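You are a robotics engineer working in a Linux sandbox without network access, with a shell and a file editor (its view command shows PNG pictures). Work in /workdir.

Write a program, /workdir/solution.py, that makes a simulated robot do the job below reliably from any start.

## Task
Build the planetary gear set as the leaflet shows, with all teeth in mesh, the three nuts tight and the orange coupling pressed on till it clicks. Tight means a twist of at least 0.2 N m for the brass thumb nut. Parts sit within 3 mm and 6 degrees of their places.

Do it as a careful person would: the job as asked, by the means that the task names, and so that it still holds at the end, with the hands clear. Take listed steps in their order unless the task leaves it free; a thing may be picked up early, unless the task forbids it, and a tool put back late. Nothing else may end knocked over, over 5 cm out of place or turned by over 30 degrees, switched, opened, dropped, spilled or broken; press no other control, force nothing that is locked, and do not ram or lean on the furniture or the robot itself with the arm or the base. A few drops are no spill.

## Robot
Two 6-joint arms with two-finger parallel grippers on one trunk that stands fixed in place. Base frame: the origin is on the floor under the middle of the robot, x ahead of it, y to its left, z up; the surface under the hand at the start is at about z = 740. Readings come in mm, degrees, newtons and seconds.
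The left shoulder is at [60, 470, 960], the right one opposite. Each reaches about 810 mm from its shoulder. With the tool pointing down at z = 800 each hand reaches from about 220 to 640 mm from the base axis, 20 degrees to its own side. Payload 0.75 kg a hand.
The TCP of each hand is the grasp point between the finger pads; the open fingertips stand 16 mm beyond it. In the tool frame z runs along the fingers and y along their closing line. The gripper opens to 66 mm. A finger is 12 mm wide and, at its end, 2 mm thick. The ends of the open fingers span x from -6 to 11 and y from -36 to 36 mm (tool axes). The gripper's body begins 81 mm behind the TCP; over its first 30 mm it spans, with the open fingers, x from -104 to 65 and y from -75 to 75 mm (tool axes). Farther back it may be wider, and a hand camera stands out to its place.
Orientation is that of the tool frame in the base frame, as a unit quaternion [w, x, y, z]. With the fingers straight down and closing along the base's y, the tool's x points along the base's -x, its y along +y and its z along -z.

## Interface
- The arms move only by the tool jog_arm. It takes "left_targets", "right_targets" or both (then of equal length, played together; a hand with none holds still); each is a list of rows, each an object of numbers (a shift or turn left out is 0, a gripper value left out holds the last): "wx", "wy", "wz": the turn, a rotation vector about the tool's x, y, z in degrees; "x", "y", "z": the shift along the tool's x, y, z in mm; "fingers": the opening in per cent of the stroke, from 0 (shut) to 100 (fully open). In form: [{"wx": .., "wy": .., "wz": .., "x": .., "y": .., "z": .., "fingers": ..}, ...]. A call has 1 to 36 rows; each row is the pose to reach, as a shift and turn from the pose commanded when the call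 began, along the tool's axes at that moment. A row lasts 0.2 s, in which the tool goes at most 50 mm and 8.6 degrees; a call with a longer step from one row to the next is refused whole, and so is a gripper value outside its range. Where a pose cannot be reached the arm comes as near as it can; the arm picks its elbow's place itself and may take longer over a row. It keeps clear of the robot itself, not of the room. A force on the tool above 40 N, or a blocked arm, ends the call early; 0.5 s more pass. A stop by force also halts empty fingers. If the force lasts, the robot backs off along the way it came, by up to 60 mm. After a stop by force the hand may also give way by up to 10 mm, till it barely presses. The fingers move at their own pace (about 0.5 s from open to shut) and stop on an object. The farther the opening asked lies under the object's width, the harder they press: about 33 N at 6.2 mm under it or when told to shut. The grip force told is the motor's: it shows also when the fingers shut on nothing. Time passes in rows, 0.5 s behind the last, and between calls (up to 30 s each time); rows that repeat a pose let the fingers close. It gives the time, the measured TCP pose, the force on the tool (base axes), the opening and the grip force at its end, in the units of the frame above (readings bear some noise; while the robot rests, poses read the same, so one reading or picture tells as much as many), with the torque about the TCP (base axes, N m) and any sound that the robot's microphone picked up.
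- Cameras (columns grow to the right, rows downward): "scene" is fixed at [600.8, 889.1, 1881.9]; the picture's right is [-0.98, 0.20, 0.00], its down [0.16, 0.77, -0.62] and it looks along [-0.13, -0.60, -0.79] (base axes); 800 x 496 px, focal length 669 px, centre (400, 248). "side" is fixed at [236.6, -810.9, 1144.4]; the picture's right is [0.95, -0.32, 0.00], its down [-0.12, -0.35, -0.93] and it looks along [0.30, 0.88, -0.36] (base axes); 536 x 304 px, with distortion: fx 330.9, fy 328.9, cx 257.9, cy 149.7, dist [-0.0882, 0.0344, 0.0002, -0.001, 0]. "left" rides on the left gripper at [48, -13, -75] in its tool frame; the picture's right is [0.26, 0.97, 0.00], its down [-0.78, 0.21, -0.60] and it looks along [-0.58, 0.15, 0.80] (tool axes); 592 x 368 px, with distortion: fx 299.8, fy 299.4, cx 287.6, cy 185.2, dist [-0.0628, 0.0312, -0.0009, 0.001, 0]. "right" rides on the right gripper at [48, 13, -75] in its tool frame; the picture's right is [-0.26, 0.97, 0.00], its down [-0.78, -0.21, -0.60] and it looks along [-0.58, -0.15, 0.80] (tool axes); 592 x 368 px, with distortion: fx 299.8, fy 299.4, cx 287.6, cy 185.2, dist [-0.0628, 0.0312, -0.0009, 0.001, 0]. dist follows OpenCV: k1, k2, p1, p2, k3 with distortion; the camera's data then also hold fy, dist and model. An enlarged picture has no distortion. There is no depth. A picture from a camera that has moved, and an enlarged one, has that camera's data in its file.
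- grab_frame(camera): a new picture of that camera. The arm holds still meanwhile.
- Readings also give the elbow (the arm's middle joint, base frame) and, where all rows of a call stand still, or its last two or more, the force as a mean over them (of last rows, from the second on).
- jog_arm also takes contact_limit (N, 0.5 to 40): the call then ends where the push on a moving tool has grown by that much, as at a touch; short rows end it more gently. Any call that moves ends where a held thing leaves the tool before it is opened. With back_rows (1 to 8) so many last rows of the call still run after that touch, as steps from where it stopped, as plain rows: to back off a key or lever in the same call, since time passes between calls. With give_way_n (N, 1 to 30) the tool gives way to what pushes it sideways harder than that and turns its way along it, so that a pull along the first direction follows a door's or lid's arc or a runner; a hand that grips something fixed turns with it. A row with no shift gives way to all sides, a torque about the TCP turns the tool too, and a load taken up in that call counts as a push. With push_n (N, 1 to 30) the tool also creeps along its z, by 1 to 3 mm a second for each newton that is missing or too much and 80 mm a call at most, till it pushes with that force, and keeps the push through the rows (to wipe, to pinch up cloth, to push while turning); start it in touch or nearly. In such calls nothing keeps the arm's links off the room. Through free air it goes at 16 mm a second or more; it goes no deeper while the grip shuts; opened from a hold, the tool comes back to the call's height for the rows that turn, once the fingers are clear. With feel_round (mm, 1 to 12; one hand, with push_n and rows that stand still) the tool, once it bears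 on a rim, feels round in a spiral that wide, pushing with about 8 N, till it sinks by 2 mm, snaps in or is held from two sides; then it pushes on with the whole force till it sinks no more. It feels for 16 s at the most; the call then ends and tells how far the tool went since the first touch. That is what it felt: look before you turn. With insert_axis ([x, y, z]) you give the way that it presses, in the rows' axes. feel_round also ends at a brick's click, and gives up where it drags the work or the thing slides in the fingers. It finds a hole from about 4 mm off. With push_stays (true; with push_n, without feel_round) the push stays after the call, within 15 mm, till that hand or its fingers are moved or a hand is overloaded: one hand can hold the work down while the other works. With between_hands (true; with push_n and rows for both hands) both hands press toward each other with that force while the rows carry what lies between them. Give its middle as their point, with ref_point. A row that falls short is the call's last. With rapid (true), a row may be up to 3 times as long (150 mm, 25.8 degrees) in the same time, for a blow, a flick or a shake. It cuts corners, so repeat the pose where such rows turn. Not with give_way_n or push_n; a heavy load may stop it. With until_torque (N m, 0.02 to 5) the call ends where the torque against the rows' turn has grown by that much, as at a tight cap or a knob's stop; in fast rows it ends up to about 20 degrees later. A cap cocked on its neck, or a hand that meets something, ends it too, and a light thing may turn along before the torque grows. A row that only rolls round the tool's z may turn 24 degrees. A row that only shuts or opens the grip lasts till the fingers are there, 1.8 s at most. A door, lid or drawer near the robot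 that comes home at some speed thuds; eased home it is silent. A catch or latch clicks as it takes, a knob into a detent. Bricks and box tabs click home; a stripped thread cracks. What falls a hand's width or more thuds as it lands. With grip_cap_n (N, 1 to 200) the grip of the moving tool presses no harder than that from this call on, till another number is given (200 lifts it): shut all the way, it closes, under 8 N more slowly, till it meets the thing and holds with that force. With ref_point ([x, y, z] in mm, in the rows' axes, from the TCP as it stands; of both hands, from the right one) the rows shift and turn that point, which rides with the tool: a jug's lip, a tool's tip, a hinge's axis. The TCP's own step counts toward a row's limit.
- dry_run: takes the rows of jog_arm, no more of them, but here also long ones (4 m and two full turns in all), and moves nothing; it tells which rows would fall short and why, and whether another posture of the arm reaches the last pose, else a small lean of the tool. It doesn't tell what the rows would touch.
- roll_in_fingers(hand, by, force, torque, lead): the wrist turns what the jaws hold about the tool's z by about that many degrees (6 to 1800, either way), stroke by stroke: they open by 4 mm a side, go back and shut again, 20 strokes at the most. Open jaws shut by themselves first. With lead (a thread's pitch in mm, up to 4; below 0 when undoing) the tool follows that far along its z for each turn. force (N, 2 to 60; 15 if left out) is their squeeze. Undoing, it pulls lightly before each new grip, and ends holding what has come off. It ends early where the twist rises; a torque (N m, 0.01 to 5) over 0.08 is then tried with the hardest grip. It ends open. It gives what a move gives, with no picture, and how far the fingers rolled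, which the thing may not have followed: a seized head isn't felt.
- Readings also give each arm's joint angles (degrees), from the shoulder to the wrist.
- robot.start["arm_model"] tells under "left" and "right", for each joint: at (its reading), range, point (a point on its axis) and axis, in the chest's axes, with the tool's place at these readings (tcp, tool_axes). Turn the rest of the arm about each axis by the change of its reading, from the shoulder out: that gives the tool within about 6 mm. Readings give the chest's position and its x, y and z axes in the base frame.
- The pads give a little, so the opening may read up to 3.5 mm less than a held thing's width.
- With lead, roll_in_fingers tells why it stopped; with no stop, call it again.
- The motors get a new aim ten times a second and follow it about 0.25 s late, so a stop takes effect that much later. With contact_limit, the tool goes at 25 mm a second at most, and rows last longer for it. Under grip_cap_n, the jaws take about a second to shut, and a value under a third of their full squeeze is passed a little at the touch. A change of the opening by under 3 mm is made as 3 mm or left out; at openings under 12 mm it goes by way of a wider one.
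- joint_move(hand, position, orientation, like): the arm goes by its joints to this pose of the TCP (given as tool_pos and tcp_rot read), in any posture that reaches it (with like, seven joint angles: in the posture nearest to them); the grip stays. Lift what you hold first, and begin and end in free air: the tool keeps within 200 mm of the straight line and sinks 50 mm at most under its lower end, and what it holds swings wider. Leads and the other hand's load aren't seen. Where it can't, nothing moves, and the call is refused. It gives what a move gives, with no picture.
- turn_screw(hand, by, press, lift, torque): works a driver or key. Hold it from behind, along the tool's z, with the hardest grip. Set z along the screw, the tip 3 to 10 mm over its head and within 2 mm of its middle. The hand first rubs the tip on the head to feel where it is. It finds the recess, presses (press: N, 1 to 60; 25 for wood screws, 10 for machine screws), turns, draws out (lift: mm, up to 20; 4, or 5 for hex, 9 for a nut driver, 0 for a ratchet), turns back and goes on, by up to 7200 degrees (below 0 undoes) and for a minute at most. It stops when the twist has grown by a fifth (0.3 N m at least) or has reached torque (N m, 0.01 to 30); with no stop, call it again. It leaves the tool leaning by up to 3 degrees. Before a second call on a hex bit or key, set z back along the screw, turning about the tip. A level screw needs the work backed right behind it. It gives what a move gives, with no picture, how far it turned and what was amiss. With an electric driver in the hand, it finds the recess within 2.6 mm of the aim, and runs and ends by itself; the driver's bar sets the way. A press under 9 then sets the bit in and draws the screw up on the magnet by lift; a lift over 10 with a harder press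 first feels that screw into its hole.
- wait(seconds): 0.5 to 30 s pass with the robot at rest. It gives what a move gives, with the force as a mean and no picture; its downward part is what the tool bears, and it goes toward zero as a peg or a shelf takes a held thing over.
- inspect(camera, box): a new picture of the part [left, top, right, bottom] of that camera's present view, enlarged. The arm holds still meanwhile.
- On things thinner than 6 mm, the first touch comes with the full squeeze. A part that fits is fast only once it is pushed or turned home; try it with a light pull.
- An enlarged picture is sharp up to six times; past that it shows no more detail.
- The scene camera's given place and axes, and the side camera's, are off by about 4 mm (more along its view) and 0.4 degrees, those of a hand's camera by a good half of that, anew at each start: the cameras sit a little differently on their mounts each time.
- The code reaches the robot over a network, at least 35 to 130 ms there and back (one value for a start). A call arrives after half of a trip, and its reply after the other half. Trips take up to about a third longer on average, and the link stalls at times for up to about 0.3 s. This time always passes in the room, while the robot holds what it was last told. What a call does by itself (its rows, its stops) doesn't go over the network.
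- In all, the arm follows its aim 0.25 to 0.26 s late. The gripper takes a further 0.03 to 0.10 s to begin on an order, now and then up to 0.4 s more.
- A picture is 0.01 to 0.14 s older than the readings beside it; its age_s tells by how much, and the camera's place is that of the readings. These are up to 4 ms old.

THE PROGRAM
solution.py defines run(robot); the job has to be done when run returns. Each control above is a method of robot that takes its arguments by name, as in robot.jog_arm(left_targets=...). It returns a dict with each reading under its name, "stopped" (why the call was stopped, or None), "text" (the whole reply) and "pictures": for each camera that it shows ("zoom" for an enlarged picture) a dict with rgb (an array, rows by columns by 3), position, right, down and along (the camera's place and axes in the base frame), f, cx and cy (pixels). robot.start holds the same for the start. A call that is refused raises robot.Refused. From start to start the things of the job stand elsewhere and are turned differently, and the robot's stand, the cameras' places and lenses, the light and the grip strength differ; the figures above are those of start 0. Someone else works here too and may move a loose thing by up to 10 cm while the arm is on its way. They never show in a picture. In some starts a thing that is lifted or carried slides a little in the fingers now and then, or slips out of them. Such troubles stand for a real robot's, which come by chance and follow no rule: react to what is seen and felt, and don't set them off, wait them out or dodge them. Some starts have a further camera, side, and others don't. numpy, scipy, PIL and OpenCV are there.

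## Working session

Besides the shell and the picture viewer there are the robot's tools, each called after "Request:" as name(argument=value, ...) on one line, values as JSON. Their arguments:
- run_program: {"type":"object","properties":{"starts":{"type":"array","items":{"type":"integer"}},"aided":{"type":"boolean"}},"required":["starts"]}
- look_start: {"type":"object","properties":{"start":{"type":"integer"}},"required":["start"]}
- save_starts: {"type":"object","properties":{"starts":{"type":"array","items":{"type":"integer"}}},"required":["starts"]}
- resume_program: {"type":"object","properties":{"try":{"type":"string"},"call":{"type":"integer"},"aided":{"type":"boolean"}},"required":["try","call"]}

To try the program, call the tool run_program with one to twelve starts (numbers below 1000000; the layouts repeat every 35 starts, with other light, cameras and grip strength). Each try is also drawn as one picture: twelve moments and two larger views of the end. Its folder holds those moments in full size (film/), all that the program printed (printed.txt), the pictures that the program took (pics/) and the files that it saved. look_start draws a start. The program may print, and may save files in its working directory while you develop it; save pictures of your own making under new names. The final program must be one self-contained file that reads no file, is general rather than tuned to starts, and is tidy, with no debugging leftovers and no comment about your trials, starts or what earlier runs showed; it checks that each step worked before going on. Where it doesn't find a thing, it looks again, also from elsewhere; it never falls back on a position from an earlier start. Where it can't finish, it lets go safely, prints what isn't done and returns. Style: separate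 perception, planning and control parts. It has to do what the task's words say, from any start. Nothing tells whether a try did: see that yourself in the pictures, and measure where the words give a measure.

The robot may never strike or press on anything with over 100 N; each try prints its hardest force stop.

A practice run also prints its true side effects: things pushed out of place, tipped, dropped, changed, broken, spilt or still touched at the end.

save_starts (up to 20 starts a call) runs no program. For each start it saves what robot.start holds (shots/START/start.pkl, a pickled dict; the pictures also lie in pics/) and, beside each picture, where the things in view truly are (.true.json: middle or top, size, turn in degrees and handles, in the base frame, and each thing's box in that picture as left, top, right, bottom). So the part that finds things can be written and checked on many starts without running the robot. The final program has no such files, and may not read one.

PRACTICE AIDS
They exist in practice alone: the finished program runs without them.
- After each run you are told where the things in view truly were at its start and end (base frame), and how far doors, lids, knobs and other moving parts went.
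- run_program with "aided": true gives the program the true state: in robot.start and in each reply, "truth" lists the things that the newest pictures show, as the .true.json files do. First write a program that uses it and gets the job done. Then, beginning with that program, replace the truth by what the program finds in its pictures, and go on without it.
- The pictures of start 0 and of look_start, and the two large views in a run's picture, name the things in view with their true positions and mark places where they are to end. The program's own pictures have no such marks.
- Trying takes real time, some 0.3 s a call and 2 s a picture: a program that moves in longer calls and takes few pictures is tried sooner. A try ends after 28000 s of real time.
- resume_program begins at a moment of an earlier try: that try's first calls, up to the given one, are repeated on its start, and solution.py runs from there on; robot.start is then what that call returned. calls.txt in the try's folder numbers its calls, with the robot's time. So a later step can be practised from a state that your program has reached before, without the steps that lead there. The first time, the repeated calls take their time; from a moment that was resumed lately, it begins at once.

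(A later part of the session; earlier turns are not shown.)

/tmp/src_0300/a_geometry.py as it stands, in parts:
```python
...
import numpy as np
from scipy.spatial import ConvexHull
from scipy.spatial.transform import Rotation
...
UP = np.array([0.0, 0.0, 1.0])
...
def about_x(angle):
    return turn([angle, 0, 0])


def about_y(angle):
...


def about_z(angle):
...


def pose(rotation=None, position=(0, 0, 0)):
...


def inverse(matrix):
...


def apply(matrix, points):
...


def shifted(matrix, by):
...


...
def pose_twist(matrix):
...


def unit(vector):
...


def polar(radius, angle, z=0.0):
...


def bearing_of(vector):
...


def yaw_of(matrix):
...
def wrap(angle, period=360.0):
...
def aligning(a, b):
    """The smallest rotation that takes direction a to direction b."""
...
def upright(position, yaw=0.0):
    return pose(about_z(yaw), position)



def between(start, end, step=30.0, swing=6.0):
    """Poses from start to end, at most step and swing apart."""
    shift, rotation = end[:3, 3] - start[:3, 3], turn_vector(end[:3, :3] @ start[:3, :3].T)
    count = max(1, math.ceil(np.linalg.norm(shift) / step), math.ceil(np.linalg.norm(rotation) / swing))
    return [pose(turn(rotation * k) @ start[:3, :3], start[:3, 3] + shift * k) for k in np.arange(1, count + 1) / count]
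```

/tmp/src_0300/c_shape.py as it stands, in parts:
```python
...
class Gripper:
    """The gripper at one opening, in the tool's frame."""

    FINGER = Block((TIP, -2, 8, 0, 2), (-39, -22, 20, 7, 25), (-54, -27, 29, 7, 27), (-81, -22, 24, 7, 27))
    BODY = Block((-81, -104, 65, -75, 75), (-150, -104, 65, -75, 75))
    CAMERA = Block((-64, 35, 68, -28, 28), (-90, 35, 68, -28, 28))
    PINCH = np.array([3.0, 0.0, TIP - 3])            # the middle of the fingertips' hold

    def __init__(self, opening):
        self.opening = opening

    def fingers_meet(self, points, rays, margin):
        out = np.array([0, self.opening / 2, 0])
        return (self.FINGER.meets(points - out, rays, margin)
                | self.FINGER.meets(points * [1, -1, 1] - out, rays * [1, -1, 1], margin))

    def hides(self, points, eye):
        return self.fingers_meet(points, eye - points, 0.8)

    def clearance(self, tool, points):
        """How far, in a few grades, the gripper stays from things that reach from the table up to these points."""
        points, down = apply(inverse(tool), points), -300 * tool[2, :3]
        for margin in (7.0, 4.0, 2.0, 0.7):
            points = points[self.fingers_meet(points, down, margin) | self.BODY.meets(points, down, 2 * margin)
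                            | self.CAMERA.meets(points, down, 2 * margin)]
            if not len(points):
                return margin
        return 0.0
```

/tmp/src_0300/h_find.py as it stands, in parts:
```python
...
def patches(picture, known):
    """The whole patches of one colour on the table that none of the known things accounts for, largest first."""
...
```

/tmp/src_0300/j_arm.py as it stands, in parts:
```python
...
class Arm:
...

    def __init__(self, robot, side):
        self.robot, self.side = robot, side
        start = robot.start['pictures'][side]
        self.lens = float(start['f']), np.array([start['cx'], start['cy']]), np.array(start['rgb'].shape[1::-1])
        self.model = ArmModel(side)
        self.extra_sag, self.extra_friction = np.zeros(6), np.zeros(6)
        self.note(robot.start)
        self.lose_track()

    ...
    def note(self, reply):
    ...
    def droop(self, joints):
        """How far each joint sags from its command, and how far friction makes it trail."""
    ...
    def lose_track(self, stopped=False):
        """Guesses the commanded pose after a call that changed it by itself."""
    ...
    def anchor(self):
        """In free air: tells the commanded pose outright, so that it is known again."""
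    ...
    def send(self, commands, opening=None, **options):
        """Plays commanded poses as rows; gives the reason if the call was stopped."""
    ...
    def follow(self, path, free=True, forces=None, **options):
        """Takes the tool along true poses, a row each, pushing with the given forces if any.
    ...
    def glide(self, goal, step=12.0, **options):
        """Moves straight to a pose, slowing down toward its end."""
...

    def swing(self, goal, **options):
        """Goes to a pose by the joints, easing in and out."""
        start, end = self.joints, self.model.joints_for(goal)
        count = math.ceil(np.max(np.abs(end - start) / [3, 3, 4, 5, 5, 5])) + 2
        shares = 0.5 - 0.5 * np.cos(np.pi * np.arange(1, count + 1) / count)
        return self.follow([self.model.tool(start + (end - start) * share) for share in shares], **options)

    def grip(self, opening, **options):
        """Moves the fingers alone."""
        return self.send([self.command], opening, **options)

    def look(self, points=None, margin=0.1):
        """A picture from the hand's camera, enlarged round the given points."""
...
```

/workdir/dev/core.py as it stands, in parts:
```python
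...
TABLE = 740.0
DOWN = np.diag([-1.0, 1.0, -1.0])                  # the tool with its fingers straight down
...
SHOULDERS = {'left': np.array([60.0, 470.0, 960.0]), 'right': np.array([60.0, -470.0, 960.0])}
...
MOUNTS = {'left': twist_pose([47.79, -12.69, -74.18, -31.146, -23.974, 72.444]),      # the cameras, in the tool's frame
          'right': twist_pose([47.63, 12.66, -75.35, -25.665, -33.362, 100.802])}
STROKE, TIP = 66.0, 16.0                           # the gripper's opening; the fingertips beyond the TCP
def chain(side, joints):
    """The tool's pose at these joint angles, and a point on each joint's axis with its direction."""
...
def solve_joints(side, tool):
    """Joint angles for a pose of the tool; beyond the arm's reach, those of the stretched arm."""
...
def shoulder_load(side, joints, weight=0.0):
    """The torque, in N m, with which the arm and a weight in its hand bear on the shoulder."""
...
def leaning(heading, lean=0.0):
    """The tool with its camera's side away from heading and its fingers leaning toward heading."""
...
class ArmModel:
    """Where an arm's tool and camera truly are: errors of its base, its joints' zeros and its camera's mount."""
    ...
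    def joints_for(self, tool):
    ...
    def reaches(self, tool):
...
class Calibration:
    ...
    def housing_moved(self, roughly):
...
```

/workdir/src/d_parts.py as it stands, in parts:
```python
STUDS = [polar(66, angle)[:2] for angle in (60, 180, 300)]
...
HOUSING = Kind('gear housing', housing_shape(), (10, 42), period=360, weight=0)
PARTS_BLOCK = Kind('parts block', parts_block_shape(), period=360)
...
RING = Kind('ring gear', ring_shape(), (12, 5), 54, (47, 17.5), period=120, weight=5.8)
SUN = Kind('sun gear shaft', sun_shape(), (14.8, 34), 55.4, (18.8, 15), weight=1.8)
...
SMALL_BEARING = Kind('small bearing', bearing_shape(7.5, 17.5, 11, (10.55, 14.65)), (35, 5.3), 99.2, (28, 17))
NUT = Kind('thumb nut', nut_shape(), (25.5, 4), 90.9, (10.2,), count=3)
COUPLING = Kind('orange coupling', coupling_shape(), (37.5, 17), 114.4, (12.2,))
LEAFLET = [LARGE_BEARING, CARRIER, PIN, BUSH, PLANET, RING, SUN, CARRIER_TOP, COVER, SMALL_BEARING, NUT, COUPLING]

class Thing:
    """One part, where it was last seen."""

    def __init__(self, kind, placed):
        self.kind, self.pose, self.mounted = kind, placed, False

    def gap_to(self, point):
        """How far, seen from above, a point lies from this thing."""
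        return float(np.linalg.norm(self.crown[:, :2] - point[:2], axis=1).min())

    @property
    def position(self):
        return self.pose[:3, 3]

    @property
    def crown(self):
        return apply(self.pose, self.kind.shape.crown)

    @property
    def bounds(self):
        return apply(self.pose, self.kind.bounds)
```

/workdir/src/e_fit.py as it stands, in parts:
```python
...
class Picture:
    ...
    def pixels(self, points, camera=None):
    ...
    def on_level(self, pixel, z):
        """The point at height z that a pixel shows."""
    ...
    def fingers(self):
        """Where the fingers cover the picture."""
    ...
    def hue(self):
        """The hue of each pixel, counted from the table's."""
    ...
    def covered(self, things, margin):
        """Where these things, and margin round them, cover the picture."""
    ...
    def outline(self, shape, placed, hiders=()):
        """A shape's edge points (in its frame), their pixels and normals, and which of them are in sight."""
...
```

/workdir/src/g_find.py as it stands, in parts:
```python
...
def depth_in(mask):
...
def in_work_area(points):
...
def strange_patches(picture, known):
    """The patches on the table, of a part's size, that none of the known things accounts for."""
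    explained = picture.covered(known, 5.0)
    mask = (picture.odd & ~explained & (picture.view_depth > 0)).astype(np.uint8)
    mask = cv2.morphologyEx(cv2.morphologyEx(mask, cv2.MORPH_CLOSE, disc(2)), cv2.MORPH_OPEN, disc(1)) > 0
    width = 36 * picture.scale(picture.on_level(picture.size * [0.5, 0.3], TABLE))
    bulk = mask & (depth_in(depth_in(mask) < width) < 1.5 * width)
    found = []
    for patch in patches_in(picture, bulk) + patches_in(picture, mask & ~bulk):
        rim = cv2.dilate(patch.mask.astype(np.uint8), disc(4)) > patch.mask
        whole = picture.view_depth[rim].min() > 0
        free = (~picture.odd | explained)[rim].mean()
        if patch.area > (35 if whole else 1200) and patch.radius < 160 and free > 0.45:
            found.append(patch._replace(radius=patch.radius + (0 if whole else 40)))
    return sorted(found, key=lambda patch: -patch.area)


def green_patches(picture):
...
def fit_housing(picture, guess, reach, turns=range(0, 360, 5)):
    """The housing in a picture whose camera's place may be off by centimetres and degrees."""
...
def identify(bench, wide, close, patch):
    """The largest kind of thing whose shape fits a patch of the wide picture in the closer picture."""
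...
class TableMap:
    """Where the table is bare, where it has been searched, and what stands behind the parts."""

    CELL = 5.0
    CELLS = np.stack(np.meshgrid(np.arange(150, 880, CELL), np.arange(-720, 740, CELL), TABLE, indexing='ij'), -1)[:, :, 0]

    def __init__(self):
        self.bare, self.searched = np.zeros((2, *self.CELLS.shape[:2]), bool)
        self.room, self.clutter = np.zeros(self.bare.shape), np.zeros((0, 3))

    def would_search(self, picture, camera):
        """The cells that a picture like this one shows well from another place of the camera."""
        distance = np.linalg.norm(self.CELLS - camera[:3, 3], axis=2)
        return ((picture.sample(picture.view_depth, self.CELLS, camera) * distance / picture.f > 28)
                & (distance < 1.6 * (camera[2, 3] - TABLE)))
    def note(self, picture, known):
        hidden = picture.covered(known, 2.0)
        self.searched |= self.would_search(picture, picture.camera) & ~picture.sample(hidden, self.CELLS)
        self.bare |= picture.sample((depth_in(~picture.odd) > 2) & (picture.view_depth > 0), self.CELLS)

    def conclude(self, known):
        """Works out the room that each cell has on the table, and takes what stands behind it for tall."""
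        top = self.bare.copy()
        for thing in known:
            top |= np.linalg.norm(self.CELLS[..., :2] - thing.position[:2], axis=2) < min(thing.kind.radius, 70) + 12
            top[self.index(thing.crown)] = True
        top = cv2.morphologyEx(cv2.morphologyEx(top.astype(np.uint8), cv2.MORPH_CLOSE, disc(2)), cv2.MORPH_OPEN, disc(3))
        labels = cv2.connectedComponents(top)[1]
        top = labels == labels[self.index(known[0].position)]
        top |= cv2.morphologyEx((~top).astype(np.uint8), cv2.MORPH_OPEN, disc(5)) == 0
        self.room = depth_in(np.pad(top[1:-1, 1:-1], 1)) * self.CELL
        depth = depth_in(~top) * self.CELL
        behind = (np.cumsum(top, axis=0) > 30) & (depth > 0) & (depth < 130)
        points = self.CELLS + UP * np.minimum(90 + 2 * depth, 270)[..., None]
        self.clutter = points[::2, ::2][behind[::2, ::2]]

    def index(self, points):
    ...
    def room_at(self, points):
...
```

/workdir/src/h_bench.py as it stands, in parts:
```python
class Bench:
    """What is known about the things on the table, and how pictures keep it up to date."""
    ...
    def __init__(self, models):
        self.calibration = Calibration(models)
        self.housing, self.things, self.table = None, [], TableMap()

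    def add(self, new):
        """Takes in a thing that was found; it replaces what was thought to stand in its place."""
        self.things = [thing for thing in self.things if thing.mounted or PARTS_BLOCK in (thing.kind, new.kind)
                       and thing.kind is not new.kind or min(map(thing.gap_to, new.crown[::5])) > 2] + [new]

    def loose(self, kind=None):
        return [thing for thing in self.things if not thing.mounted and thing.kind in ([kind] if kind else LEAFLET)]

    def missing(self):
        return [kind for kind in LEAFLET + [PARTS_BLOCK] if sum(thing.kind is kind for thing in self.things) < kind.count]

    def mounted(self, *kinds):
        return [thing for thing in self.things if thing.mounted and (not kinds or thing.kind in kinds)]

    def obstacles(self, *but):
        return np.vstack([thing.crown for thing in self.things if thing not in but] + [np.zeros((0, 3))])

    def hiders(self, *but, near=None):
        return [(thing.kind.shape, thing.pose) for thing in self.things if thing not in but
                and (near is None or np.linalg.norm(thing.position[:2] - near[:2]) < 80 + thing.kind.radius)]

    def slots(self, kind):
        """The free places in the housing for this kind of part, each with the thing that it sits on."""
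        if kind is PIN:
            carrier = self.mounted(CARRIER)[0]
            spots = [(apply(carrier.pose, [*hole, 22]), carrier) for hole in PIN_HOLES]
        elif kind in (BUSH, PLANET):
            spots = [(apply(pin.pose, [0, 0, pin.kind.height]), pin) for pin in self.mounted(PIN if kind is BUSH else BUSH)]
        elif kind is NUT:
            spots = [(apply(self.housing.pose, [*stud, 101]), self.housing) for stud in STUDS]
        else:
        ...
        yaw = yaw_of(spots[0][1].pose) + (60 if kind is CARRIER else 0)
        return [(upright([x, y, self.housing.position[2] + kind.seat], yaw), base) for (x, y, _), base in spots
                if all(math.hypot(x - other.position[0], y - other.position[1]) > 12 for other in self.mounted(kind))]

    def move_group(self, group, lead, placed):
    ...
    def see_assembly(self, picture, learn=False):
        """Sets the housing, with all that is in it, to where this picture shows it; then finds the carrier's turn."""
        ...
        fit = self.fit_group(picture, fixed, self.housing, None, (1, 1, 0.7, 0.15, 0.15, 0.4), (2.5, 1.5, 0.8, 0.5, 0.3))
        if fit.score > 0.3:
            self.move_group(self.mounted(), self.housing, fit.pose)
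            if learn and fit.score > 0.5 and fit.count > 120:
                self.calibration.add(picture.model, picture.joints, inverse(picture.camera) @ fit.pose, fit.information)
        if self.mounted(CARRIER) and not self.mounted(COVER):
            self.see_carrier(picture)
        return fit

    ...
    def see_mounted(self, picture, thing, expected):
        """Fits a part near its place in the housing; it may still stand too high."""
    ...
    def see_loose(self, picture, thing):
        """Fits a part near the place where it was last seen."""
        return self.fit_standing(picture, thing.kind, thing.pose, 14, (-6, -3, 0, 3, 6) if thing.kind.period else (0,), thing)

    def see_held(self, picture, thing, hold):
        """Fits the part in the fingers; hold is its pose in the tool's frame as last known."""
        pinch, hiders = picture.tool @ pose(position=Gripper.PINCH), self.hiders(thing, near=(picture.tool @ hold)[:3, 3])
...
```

View /workdir/v/a16.png

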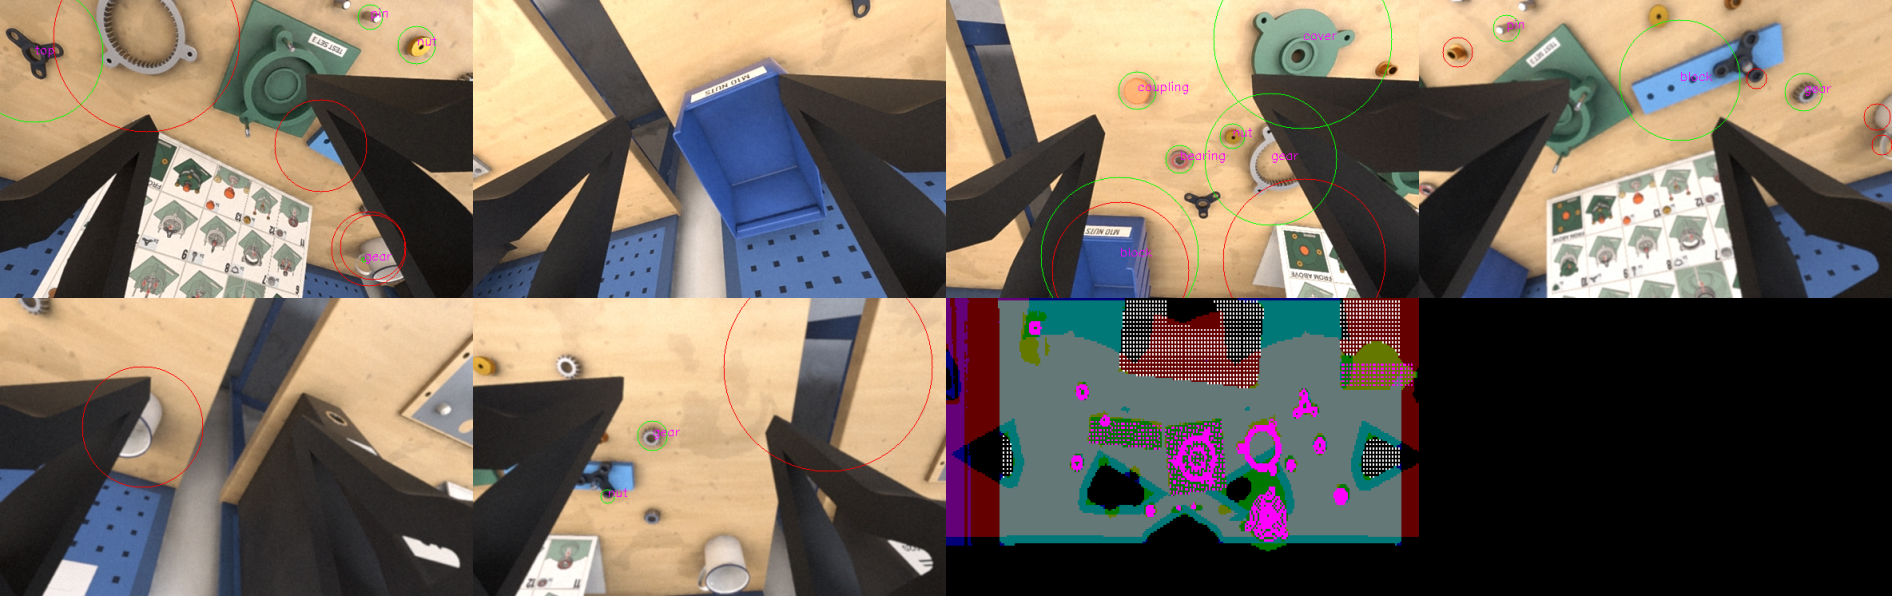

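```bash
cd /workdir; cat dev/r8.py dev/r8a.py dev/r9.py; cat runs/033_start0/printed.txt | cut -c1-170 | head -30; cat runs/034_start0/printed.txt | cut -c1-200 | head -40; cat runs/035_start0/printed.txt | cut -c1-200 | head -60
```

```text
def nut_state(j, arm, t, goal):
    b = j.bench; pic = arm.look(); b.see_assembly(pic); pic = arm.look(apply(goal, ball([0, 0, 12], 22)), 0.1)
    f = max((pic.refine(NUT.shape, shifted(goal, UP * h), looseness((.7, .7, 2, 2, 2, 5)), b.hiders(t, near=goal[:3, 3])) for h in range(-2, 14, 2)), key=merit_of)
    print('  nut %.2f' % f.score, pose_twist(inverse(goal) @ f.pose)); j.snap('nut', pic, (NUT.shape, f.pose, ()))
def run(robot):
    j = Job(Rec(robot)); j.load('/workdir/runs/032_start0/small.pkl'); b = j.bench; j.held = None; arm = j.arms['left']
    Gripper.PINCH[0] = 0
    t = b.loose(NUT)[0]; goal = b.slots(NUT)[1][0]; goal = min((g for g, _ in b.slots(NUT)), key=lambda g: -g[1, 3])
    for i in range(3):
        move = plan_move([arm], t, [goal], 20, b.obstacles(t)); print(move.cost, move.grasp)
        if j.pick(t, move): break
    goal = move.goal
    j.travel(arm, shifted(goal, UP * 21) @ inverse(j.hold)); j.see_held(arm); print('hold', pose_twist(j.hold)); goal = j.align(arm, goal, 15)
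    for h in (6, 2, -2):
        st = arm.follow(between(arm.tool, shifted(goal, UP * h) @ inverse(j.hold), 2, 1), free=False); e = j.err(arm, goal); print('  down', h, st, e, arm.force)
        if e[2] > h + 3: break
    j.see_held(arm); j.extra = goal; j.save('nut_on')
    for by in (360, 1080):
        t0 = arm.reply['t']; r = j.robot.roll_in_fingers(hand='left', by=by, force=10, lead=1.0, torque=0.25); arm.note(r)
        print(r['text'][:700], '\n', list(r), r['t'] - t0); print(j.err(arm, goal), arm.joints); nut_state(j, arm, t, goal)
def nut_state(j, arm, t, goal):
    b = j.bench; pic = arm.look(); b.see_assembly(pic); pic = arm.look(apply(goal, ball([0, 0, 12], 22)), 0.1)
    f = max((pic.refine(NUT.shape, shifted(goal, UP * h), looseness((.7, .7, 2, 2, 2, 5)), b.hiders(t, near=goal[:3, 3])) for h in range(-2, 14, 2)), key=merit_of)
    print('  nut %.2f' % f.score, pose_twist(inverse(goal) @ f.pose)); j.snap('nut', pic, (NUT.shape, f.pose, ()))
def roll(arm, angle, step, opening, sink=0, **kw):
    n = max(1, math.ceil(abs(angle) / step)); rows = [dict(fingers=100 * opening / STROKE)] + [dict(wz=angle * (i + 1) / n) for i in range(n)]
    arm.note(arm.robot.jog_arm(**{arm.side + '_targets': rows}, **kw)); arm.command = arm.command @ pose(about_z(angle))
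    if arm.reply['stopped']: print(arm.reply['stopped']); arm.lose_track(True)
def run(robot):
    j = Job(Rec(robot)); j.load('/workdir/runs/033_start0/nut_on.pkl'); b = j.bench; arm = j.arms['left']; goal = j.extra; t = j.held
    def rep(tag): r = arm.reply; print(tag, 't %.1f' % r['t'], 'w', arm.width, r['left_grip_force'], 'q6 %.1f lag %.2f' % (arm.joints[5], solve_joints('left', arm.command)[5] - arm.joints[5]), 'Tz', r['left_torque'][2], 'F', arm.force, 'tcp', arm.tool[:3, 3] - goal[:3, 3])
    rep('start'); arm.follow([arm.tool] * 2, free=False); rep('eased')
    for i in range(9):
        roll(arm, 158 - solve_joints('left', arm.command)[5], 23.9, 22.5); rep('in  ')
        tight = abs(arm.reply['left_torque'][2]) > 0.15
        roll(arm, -316, 23.9, 34); rep('back')
        if i in (0, 3) or tight:
            t.pose = shifted(goal, UP * 3); nut_state(j, arm, t, goal)
        if tight: break
    j.save('snug')
    arm.grip(0); rep('full')
    for i in range(12):
        roll(arm, 3, 3, 0); rep('more')
        if abs(arm.reply['left_torque'][2]) > 0.6: break
    roll(arm, -1, 3, 34); rep('open'); nut_state(j, arm, t, goal)
0.30322602864570053 Grasp(cost=np.float64(0.0019243480706657504), heading=np.float64(-44.870077820157576), lean=0, side=0)
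 found 0.76 [-7.48 -2.21  0.07]
 grasp err [-0.6  -0.59  0.02] [-0.6  -0.59  0.02] width 24.6 F 33.0 moved [ 0.34  0.26 -0.07]
  held 0.95 n75 [-0.7   0.08  0.28  0.01  0.23  0.  ]
 lifted None 24.6 [ 0.4 -1.  -8.1]
  held 0.93 n75 [-0.    0.06 -0.    0.18 -0.02 -0.  ]
hold [   0.6    -0.4    19.75  -68.77 -166.      0.12]
  align 0.61 [-2.07  1.12 19.17  0.43 -0.13  0.24]
  align 0.64 [-0.2  -0.82 16.99 -0.06 -0.35 -0.14]
  align 0.62 [-0.88 -0.77 15.39  0.04 -0.11 -0.09]
  align 0.61 [ 0.59 -1.41 14.46  0.05 -0.11  0.01]
  align 0.63 [-1.24  0.77 12.83  0.06  0.13  0.02]
  down 6 None [-0.75  0.43  5.74  0.25  0.14  0.13] [0.  0.8 4.5]
  down 2 None [-0.52  0.38  5.64  0.19  0.04  0.13] [ 0.5 -1.  12.9]
  held 0.96 n75 [ 0.12 -0.13 -0.18  0.02 -0.09  0.  ]
saved nut_on call 525 t 703.2
t: 763.6
left_tool_pos: [436.6, 168.9, 855.9]
left_tcp_rot: [0.024, 0.999, -0.042, -0.015]
left_wrist_force: [5.8, -3.8, 0.6]
left_mean force: [6.33, -4.75, 0.24]
left_torque: [0.23, 0.18, -0.02]
left_gripper_width: 59.5
left_grip_force: 0.0
left_joint angles: [37.3, 32.1, 0.0, 83.0, 3.5, 64.7, -149.0]
left_elbow: [226.9, 343.0, 1182.0]
right_tool_pos: [336.5, -424.7, 988.2]
right_tcp_rot: [0.027, -0.1, 0.994, -0.019]
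right_wrist_force: [0.7, -0.6, -1.3]
right_mean force: [0.49, 0.06, -0.25]
start t 703.2 w 24.6 33.7 q6 2.3 lag 0.36 Tz -0.01 F [ 0.5 -1.  12.9] tcp [-0.08 -0.13 25.36]
eased t 704.4 w 24.6 32.8 q6 2.5 lag -0.14 Tz -0.04 F [-0.5  1.   8.1] tcp [ 0.12  0.33 25.29]
in   t 706.6 w 25.0 11.6 q6 157.5 lag 0.48 Tz 0.0 F [ 0.9 -0.3  4.9] tcp [-0.07  0.46 24.88]
back t 710.5 w 33.9 0.0 q6 -157.7 lag -0.33 Tz 0.04 F [-6.8  4.   0.6] tcp [-1.75  1.62 22.18]
  nut 0.89 [ 0.01 -0.11  5.38 -0.4  -0.28 -0.  ]
in   t 715.0 w 25.0 12.5 q6 157.5 lag 0.47 Tz 0.03 F [ 2.1 -1.3  2.8] tcp [-1.36  0.7  21.28]
back t 718.9 w 33.9 0.2 q6 -157.9 lag -0.13 Tz 0.05 F [-0.4  1.2  0.3] tcp [-2.03  2.23 20.41]
in   t 722.6 w 25.0 13.1 q6 157.4 lag 0.55 Tz 0.06 F [-0.5 -0.2  0.4] tcp [-1.66  0.62 20.27]
back t 726.5 w 33.9 0.0 q6 -157.4 lag -0.56 Tz -0.01 F [-2.   0.9 -0.3] tcp [-1.85  2.13 19.49]
in   t 730.1 w 25.0 13.4 q6 157.7 lag 0.31 Tz 0.05 F [-1.1  0.2  1.1] tcp [-1.19  0.39 19.77]
back t 733.7 w 33.9 0.1 q6 -157.4 lag -0.58 Tz -0.07 F [ 1.  -1.5  0.7] tcp [-1.83  2.33 19.21]
  nut 0.90 [ 0.06 -0.16  2.67 -0.33 -0.53  0.  ]
in   t 738.2 w 25.0 13.2 q6 157.4 lag 0.63 Tz 0.03 F [ 4.9 -3.4  0.3] tcp [-0.67  0.47 19.8 ]
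back t 741.8 w 33.9 0.1 q6 -158.0 lag 0.03 Tz 0.03 F [-0.3  1.1 -1. ] tcp [-1.82  2.32 18.73]
in   t 745.9 w 25.0 13.5 q6 157.9 lag 0.10 Tz 0.06 F [ 0.  -0.7 -0.6] tcp [-1.86  0.72 19.68]
back t 749.9 w 33.9 0.2 q6 -157.7 lag -0.26 Tz -0.02 F [ 3.3 -2.6  0.8] tcp [-1.23  2.4  19.13]
in   t 753.5 w 25.0 13.3 q6 157.3 lag 0.66 Tz 0.06 F [ 3.  -2.2 -0.3] tcp [-1.07  0.37 19.3 ]
back t 757.4 w 33.9 0.1 q6 -157.5 lag -0.50 Tz -0.05 F [ 0.3 -0.1  1.2] tcp [-1.62  2.42 19.13]
stopped in row 14 (left hand): the held thing left the tool; the commanded pose is now the measured one
in   t 761.5 w 21.1 0.6 q6 116.3 lag 0.00 Tz 0.01 F [ 1.  -0.3 -0.9] tcp [12.05 14.58 20.14]
stopped in row 9 (left hand): the force on the tool passed its limit at 50 N (the readings are from after the stop); the commanded pose is now the measured one
back t 764.0 w 34.2 0.0 q6 2.3 lag 0.00 Tz -0.11 F [ 1.7 -0.9  4.6] tcp [-0.07 31.4  18.6 ]
in   t 766.4 w 22.1 0.0 q6 156.8 lag 1.16 Tz 0.0 F [ 2.2 -0.5  0.8] tcp [ 2.19 32.24 18.5 ]
back t 770.2 w 31.4 0.0 q6 -157.1 lag -0.89 Tz -0.24 F [-21.5  -0.3   6.1] tcp [-35.43  -4.5   20.48]
saved snug call 548 t 770.2
full t 771.3 w 0.0 25.2 q6 -158.0 lag 0.05 Tz -0.01 F [-15.8   1.    2.9] tcp [-21.28   6.19  20.78]
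more t 772.3 w 0.0 25.7 q6 -155.4 lag 0.40 Tz 0.0 F [-9.8 -3.5  6.6] tcp [-20.96   6.59  20.8 ]
more t 773.4 w 0.0 25.5 q6 -152.7 lag 0.69 Tz 0.08 F [-12.8  -1.2   6.2] tcp [-20.55   6.67  20.62]
more t 774.4 w 0.0 26.1 q6 -149.8 lag 0.84 Tz 0.02 F [-8.2 -4.   6.4] tcp [-20.24   7.06  20.55]
more t 775.4 w 0.0 26.2 q6 -146.3 lag 0.28 Tz -0.06 F [-6.6 -4.8  7.8] tcp [-19.44   7.65  20.76]
more t 776.5 w 0.0 26.0 q6 -143.3 lag 0.25 Tz -0.11 F [-12.9   0.7   4.5] tcp [-19.16   8.05  20.84]
more t 777.7 w 0.0 25.9 q6 -140.6 lag 0.60 Tz -0.04 F [-13.8   0.4   4.7] tcp [-19.04   8.35  20.76]
more t 778.9 w 0.0 25.6 q6 -137.5 lag 0.52 Tz -0.11 F [-9.9 -2.5  7.6] tcp [-18.53   8.73  20.69]
more t 780.1 w 0.0 25.4 q6 -134.2 lag 0.17 Tz -0.08 F [-9.6 -3.6  7.3] tcp [-17.95   9.13  20.57]
more t 781.2 w 0.0 26.0 q6 -131.1 lag 0.10 Tz -0.12 F [-12.2   0.8   3.9] tcp [-17.65   9.53  20.68]
more t 782.3 w 0.0 25.9 q6 -128.8 lag 0.82 Tz 0.06 F [-12.9   1.5   2.4] tcp [-17.25   9.92  20.79]
more t 783.3 w 0.0 25.8 q6 -125.1 lag 0.10 Tz -0.13 F [-11.1  -0.9   4.1] tcp [-16.75  10.41  20.8 ]
more t 784.3 w 0.0 25.5 q6 -122.2 lag 0.19 Tz -0.12 F [-13.5   1.1   1.7] tcp [-16.25  10.81  20.91]
open t 790.1 w 29.4 0.1 q6 -122.7 lag -0.35 Tz -0.16 F [-29.3  11.   16. ] tcp [-30.54  11.18  22.33]
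  nut 0.40 [-0.04 -0.22  4.04  1.15  0.1   0.01]
start t 757.4 w 33.9 0.0 q6 -157.6 lag -0.17 Tz -0.04 F [ 1.5 -0.1  0.6] tcp [-1.62  2.22 19.03]
  nut 0.92 [-0.2  -0.04 -0.05 -0.27 -0.16  0.  ]
stopped in row 36 (left hand): the torque grew by the amount asked; the commanded pose is now the measured one
slow t 767.4 w 24.6 33.4 q6 -22.2 lag 0.00 Tz -0.11 F [-3.2  1.7  0.8] tcp [ 1.66  0.1  18.89]
eased t 768.6 w 24.6 32.8 q6 -22.6 lag 0.42 Tz -0.11 F [ 0.9 -0.1 -0.1] tcp [ 1.78  0.09 18.9 ]
more t 769.6 w 24.6 33.2 q6 -22.3 lag 2.12 Tz 0.2 F [ 1.7 -1.3 -0.1] tcp [ 1.74  0.1  18.87]
more t 770.6 w 24.6 33.2 q6 -21.1 lag 2.92 Tz 0.32 F [-4.9  1.7  0.3] tcp [ 1.75  0.11 18.86]
more t 771.7 w 24.6 32.6 q6 -19.1 lag 2.89 Tz 0.35 F [-6.3  2.7 -2.8] tcp [ 1.65  0.01 18.87]
more t 772.7 w 24.6 33.4 q6 -17.2 lag 3.05 Tz 0.36 F [-4.1  2.7 -0.2] tcp [ 1.55 -0.09 18.87]
more t 774.0 w 24.6 32.9 q6 -15.5 lag 3.33 Tz 0.4 F [-1.7  0.7 -0.3] tcp [ 1.65 -0.1  18.87]
more t 775.0 w 24.6 32.9 q6 -13.6 lag 3.39 Tz 0.4 F [ 3.1 -2.9  0.1] tcp [ 1.75 -0.2  18.98]
more t 776.0 w 24.6 32.9 q6 -11.6 lag 3.42 Tz 0.37 F [-5.2  2.5 -4.3] tcp [ 1.46 -0.2  18.98]
more t 777.0 w 24.6 32.6 q6 -9.6 lag 3.45 Tz 0.37 F [ 3.4 -3.   0.7] tcp [ 1.76 -0.41 18.98]
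more t 778.1 w 25.0 32.7 q6 -7.2 lag 3.06 Tz 0.33 F [-5.3  3.3 -1.6] tcp [ 1.37 -0.28 19.07]
more t 779.1 w 25.0 33.1 q6 -4.8 lag 2.67 Tz 0.31 F [ 2.1 -2.6  0.8] tcp [ 1.27 -0.69 19.08]
eased t 780.1 w 25.0 33.1 q6 -5.0 lag 0.10 Tz -0.12 F [-1.3  1.7 -0.9] tcp [ 1.27 -0.69 19.08]
open t 781.2 w 33.9 0.1 q6 -5.8 lag 0.91 Tz -0.06 F [ 2.6 -3.2 -0.2] tcp [ 1.06 -1.   19.18]
  nut 0.93 [-0.82 -0.06 -0.37  0.14 -0.19 -0.  ]
saved nut1 call 565 t 786.4
relay 0.4884140273976913 Grasp(cost=np.float64(0.44183851489371756), heading=np.float64(28.576283839709323), lean=0, side=0)
 found 0.83 [-1.82  0.93 -1.64]
 grasp err [-0.49  0.39  0.11] [-0.49  0.39  0.11] width 36.2 F 32.8 moved [-0.21 -0.18 -0.38]
  held 0.76 n91 [-0.36  0.5  -0.52  0.11  0.06  0.01]
 lifted None 36.2 [-0.4  0.  -7.6]
  set [-2.15  0.81 -2.15  0.2   0.2   0.08] [-2.5 -3.   6.4]
saved relayed call 578 t 790.4
0.887682452253162 Grasp(cost=np.float64(0.13637696900286542), heading=np.float64(-61.51665269966353), lean=6, side=0)
 found 0.84 [-0.96  1.87 -1.22]
 grasp err [ 0.55  1.54 -1.08] [-0.39 -0.88  0.57] width 36.2 F 33.9 moved [-0.72 -0.47 -0.15]
  held 0.80 n91 [-0.49  0.27 -0.61  0.07 -0.14  0.02]
 lifted None 36.2 [ 1.3 -2.8 -5.1]
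  held 0.86 n91 [-0.02  0.05  0.01  0.09  0.03  0.  ]
  align 0.50 [ 0.65 -0.75 22.13  0.08 -0.14  0.04]
  align 0.54 [ 0.61 -0.35 18.51  0.05 -0.06  0.09]
saved above_coupling call 592 t 836.1
  down 6 None [-0.18  0.09  5.96  0.14 -0.03 -0.12] [-0.9  1.1  5.3] []
  down 2 None [-0.38 -0.4   4.82 -0.12  0.19  0.17] [1.4 0.  9.5] []
  down -2 None [-0.25 -0.68  3.56 -0.32 -0.08 -0.2 ] [ 0.   0.3 11.5] []
  held 0.84 n91 [ 0.03  0.2   0.02  0.48 -0.08  0.  ]
  push 8 None [ 0.12  0.61  1.96  0.16 -0.05 -0.33] [ 1.2 -2.1 14.2] {'stopped': None, 't': 842.3, 'stops so far': '2, the hardest at 40 N', 'pictures': {}} 170.0]
chest position: [-0.2, -0.1, 959.9]
chest axes: [[1.0, 0.0, 0.0003], [0.0, 1.0, 0.0], [-0.0003, 0.0, 1.0]]
stops so far: 2, the hardest at 40 N
  push 14 None [ 0.47  1.42 -2.39  0.3  -0.22  0.12] [ 7.  -6.5 18.7] {'stopped': None, 't': 843.7, 'heard': 'snap', 'stops so far': '2, the hardest at 40 N', 'pictures': {}} on: [-0.2, -0.2, 959.9]
chest axes: [[1.0, 0.0, 0.0002], [0.0, 1.0, 0.0001], [-0.0002, -0.0001, 1.0]]
heard: snap
stops so far: 2, the hardest at 40 N
  push 20 None [ 0.28  0.75 -2.69 -0.04 -0.27  0.01] [ 4.6 -4.8 32.2] {'stopped': None, 't': 845.1, 'stops so far': '2, the hardest at 40 N', 'pictures': {}} chest position: [-0.4, -0.2, 959.9]
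chest axes: [[1.0, 0.0, 0.0005], [0.0, 1.0, 0.0001], [-0.0005, -0.0001, 1.0]]
stops so far: 2, the hardest at 40 N
  push 26 None [ 0.37  0.87 -2.99  0.07 -0.26  0.01] [ 3.3 -3.  33.6] {'stopped': None, 't': 846.6, 'stops so far': '2, the hardest at 40 N', 'pictures': {}} chest position: [-0.4, -0.2, 959.9]
chest axes: [[1.0, 0.0, 0.0005], [0.0, 1.0, 0.0002], [-0.0005, -0.0002, 1.0]]
stops so far: 2, the hardest at 40 N
  held 0.82 n93 [-0.06 -0.07  0.52 -0.14  0.14  0.01]
[ 0.02  0.88 -2.62 -0.11 -0.11  0.09]
  sag [-0.    0.11  0.   -0.02  0.15  0.04] [-0.    0.    0.27 -0.05 -0.02 -0.  ]
  seated 0.86 [-0.08  0.35 -1.56  0.06 -0.18 -0.  ] z 114.43800682449273
```

```bash
cd /workdir; cat > src/i_plan.py <<'E'


# ======================================================================== planning

Grasp = collections.namedtuple('Grasp', 'cost heading lean side')
Move = collections.namedtuple('Move', 'cost arm thing grasp goal')
Drag = collections.namedtuple('Drag', 'cost arm thing grasp goal blockers')
LEANS = (0, 6, 12, 18, 24, 30, 36, 43, 50)
MOST_LOAD = 11.3                                    # N m; the shoulder lifts little more than this
TIGHTNESS = {7.0: 0.0, 4.0: 0.3, 2.0: 1.2, 0.7: 4.0, 0.0: math.inf}
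WALLS = {HOUSING: 51.0, RING: 49.9}                 # what is too wide for the gripper is taken by its wall
EXTRA_MOVE = 3.0                                    # the cost of carrying a part once more


def cheapest(plans):
    return min((plan for plan in plans if plan and plan.cost < math.inf), key=lambda plan: plan.cost, default=None)


def reach_of(side, point):
    return np.linalg.norm((point - SHOULDERS[side])[..., :2], axis=-1)


def viewpoint(model, point, distance, lean=0.0, swing=0.0, roll=0.0, bank=0.0):
    """A pose of the tool, as near to the wish as the arm allows, from which its camera sees a point over the fingertips."""
    heading = bearing_of(point - SHOULDERS[model.side])
    for farther, more, share in itertools.product((0, 40, 80, 140), range(0, 48 - int(lean), 4), (1.0, 0.7, 0.4)):
        rotation = about_z(heading + swing * share) @ about_x(bank * share) @ about_y(-lean - more) @ DOWN @ about_z(roll * share)
        eye = point - rotation @ unit([-0.36, 0, 0.93]) * (distance + farther)
        tool = pose(rotation, eye - rotation @ MOUNTS[model.side][:3, 3])
        if model.reaches(tool) and model.joints_for(tool)[2] > 26 and tool[2, 3] > TABLE + 115 and tool[0, 3] < 590:
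            return tool
    return None


def survey_views(model, distance):
    """Poses from which an arm's camera looks down on its share of the table."""
    sign = np.sign(SHOULDERS[model.side][1])
    aims = [SHOULDERS[model.side] * [1, 1, 0] + polar(radius, sign * angle, TABLE)
            for radius in range(300, 800, 70) for angle in range(-70, 21, 10)]
    views = [viewpoint(model, aim, distance, -12, swing) for aim in aims if aim[0] > 250 for swing in (-35, 0, 35)]
    return [view for view in views if view is not None]


def grasp_pose(kind, placed, heading, lean, side=0):
    """The tool's pose that holds a part at this pose; side tells which side of a wide part's wall is held."""
    rotation, slant = leaning(heading, lean), math.radians(lean)
    spot = polar(side * WALLS.get(kind, 0), heading + 90, kind.grip[1] + 3 * math.cos(slant) + 5 * math.sin(slant))
    pinch = Gripper.PINCH * [kind is not NUT, 1, 1]           # a nut is held on the wrist's axis
    tilt = aligning(UP, placed[:3, 2])
    return pose(tilt @ rotation, placed[:3, 3] + tilt @ (spot - rotation @ pinch))


def strain(model, tool, rise, weight):
    """How awkward it is for an arm to take a weight up and down by rise over this pose."""
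    poses = tool, shifted(tool, UP * rise)
    if not all(model.reaches(each) for each in poses):
        return math.inf
    joints = np.array([model.joints_for(each) for each in poses])
    load = max(shoulder_load(model.side, each, weight) for each in joints)
    if load > MOST_LOAD:
        return math.inf
    return ((max(0.0, load - MOST_LOAD + 0.9) / 0.5) ** 2 + (max(0.0, 40 - joints[:, 2].min()) / 11) ** 2
            + (joints[0, 5] / 70) ** 2 + max(0.0, 30 - joints[:, 4].min()) / 10)


def grasp_cost(model, kind, placed, grasp, rise, spare, obstacles, weight):
    tool = grasp_pose(kind, placed, *grasp[1:])
    cost = strain(model, tool, rise, weight)
    if cost < math.inf:
        cost += TIGHTNESS[Gripper(min(kind.grip[0] + spare, STROKE)).clearance(tool, obstacles)]
    return cost


def obstacles_round(bench, thing, placed, turning=False):
    """What the gripper must miss when it holds a thing at this pose, with the ears of a thing held by its wall."""
    points = np.vstack([bench.obstacles(thing), bench.table.clutter])
    points = points[np.linalg.norm(points[:, :2] - placed[:2, 3], axis=1) < 200]
    if thing.kind in WALLS and not turning:
        crown = thing.kind.shape.crown
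        points = np.vstack([points, apply(placed, crown[np.linalg.norm(crown[:, :2], axis=1) > 57])])
    return points


def grasps(model, thing, lean, obstacles, weight):
    """The ways to take a thing with this lean, best first."""
    ahead, wide = bearing_of(thing.position - SHOULDERS[model.side]), thing.kind in WALLS
    ways = [Grasp(0.0, ahead + angle, lean, side) for angle in np.arange(-105, 106, 7.5 if wide else 15)
            for side in ((1, -1) if wide else (0,))]
    ways = [way._replace(cost=lean / 8 + grasp_cost(model, thing.kind, thing.pose, way, 35, 12, obstacles, weight)) for way in ways]
    return sorted(way for way in ways if way.cost < math.inf)


def plan_move(arms, bench, thing, goals, mounting, leans=LEANS):
    """The best way for one of the arms to take a thing and set it at one of the goals; None if there is none."""
    kind, best = thing.kind, Move(math.inf, None, thing, None, None)
    rise = kind.catches[0] + 5 if mounting else 25
    here = obstacles_round(bench, thing, thing.pose)
    there = [obstacles_round(bench, thing, goal, not mounting) for goal in goals]
    for lean, arm in itertools.product(leans, arms):
        if lean / 8 >= best.cost or max(reach_of(arm.side, thing.position), min(reach_of(arm.side, goal[:3, 3]) for goal in goals)) > 810:
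            continue
        takes = grasps(arm.model, thing, lean, here, kind.weight)
        for goal, obstacles in zip(goals, there) if takes else ():
            ahead = bearing_of(goal[:3, 3] - SHOULDERS[arm.side])
            if kind.period and mounting:
                options = [(take, ahead + wrap(take.heading + yaw_of(goal) - yaw_of(thing.pose) - ahead, kind.period) + extra)
                           for take in takes for extra in (0, -kind.period, kind.period)]
            else:
                options = [(takes[0], ahead + angle) for angle in range(-105, 106, 15)]
            for take, heading in options:
                if take.cost < best.cost and abs(heading - ahead) < 110:
                    cost = take.cost + grasp_cost(arm.model, kind, goal, take._replace(heading=heading), rise, 6, obstacles, kind.weight)
                    if cost < best.cost:
                        best = Move(cost, arm, thing, take, upright(goal[:3, 3], yaw_of(thing.pose) + heading - take.heading))
    return cheapest([best])


def plan_mounting(arms, bench, thing, stand_in=None):
    """The best way to take a part straight to its place; with a stand-in, as if the part stood where that does."""
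    things, bench.things = bench.things, [stand_in if stand_in and other is thing else other for other in bench.things]
    move = plan_move(arms, bench, stand_in or thing, bench.slots(thing.kind), True, (0,) if thing.kind is NUT else LEANS)
    bench.things = things
    return move


def free_spots(bench, thing, costs_of, count, keep_off=()):
    """A few places on the table, well apart, with room for this thing and the fingers; the cheapest first."""
    radius = 0.8 * thing.kind.radius if thing.kind.period else thing.kind.radius
    spots = TableMap.CELLS[::2, ::2][bench.table.room[::2, ::2] > 0.6 * radius + 24]
    taken = np.vstack([bench.obstacles(thing), bench.table.clutter, [other.position for other in bench.things if other is not thing], *keep_off])
    gaps = cKDTree(taken[:, :2]).query(spots[:, :2])[0] - thing.kind.radius
    costs = np.where(gaps > 12, costs_of(spots) + (np.maximum(0, 45 - gaps) / 18) ** 2, math.inf)
    chosen = []
    while len(chosen) < count and len(spots) and costs.min() < math.inf:
        chosen.append(spots[costs.argmin()])
        costs[np.linalg.norm(spots - chosen[-1], axis=1) < 35] = math.inf
    return chosen


def stretch(side, kind, points):
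    """A rough cost of handling a kind of part at these points."""
    reach = reach_of(side, points)
    return (np.maximum(0, reach - 570 + 18 * kind.weight) / 35) ** 2 + (np.maximum(0, 300 - reach) / 35) ** 2


def plan_relay(arms, builder, bench, thing):
    """The best way to bring a part to a spot from which the builder mounts it well."""
    plans = []
    for arm in arms:
        if reach_of(arm.side, thing.position) < 810:
            least = min(reach_of(arm.side, thing.position) - 120, 640)

            def costs_of(spots):
                return (stretch(builder.side, thing.kind, spots) + stretch(arm.side, thing.kind, spots)
                        + (np.maximum(0, least - reach_of(arm.side, spots)) / 60) ** 2)

            for spot in free_spots(bench, thing, costs_of, 5):
                first = plan_move([arm], bench, thing, [upright(spot)], False)
                second = first and plan_mounting([builder], bench, thing, Thing(thing.kind, first.goal))
                if second:
                    plans.append(first._replace(cost=first.cost + second.cost + EXTRA_MOVE))
    return cheapest(plans)


def plan_clearing(arms, builder, bench, thing, keep_off):
    """The best way to carry a part away from some points."""
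    plans = []
    for arm in arms:
        def costs_of(spots):
            return (stretch(arm.side, thing.kind, spots) + np.minimum(stretch(builder.side, thing.kind, spots), EXTRA_MOVE)
                    + np.linalg.norm(spots - thing.position, axis=1) / 400)

        for spot in free_spots(bench, thing, costs_of, 3, [keep_off]) if reach_of(arm.side, thing.position) < 810 else ():
            move = plan_move([arm], bench, thing, [upright(spot)], False)
            plans.append(move and move._replace(cost=move.cost + costs_of(spot[None])[0]))
    return cheapest(plans)


def housing_cost(side, placed):
    """How badly the housing stands for the arm that is to build in it."""
    farthest = reach_of(side, apply(placed, [[*stud, 0] for stud in STUDS])).max()
    return math.inf if farthest > 582 else (max(0.0, farthest - 545) / 14) ** 2


def gaps_to(outline, points):
    """How far each of the points lies outside the convex hull of an outline, seen from above."""
    planes = ConvexHull(outline[:, :2]).equations
    return (points[:, :2] @ planes[:, :2].T + planes[:, 2]).max(1)


def swept(thing, goal):
    """Points all over the ground that a thing covers on its way to the goal."""
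    return np.vstack([thing.crown[::3] + (goal[:3, 3] - thing.position) * share for share in np.linspace(0, 1, 5)])


def plan_drag(arm, bench, thing, cost_at, extra_cost):
    """The best way to draw a thing over the table toward an arm, with the parts that must make way first."""
    inward = bearing_of(SHOULDERS[arm.side] - thing.position)
    rim = thing.crown[ConvexHull(thing.crown[:, :2]).vertices]
    others = [(other, other.crown, gaps_to(rim, other.crown).min()) for other in bench.things if other is not thing
              and (not other.mounted or other is bench.housing) and other.gap_to(thing.position) < 420]
    around = obstacles_round(bench, thing, thing.pose)
    takes = [take for lean in LEANS for take in grasps(arm.model, thing, lean, around, 0.0)]
    plans = []
    for angle in range(-36, 37, 6) if takes else ():
        skews = [abs(wrap(take.heading + 90 * take.side - inward - angle)) * abs(take.side) for take in takes]
        cost, skew, take = min((take.cost + (skew / extra_cost) ** 2, skew, take) for take, skew in zip(takes, skews))
        for distance in range(20, 250, 10):
            shift = polar(distance, inward + angle)
            goal = shifted(thing.pose, shift)
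            overhang = max(0.0, 45 - bench.table.room_at(apply(goal, 0.7 * thing.kind.bounds)).min()) / 15
            total = cost + cost_at(goal) + distance / 60 + (angle / 25) ** 2 + overhang ** 2
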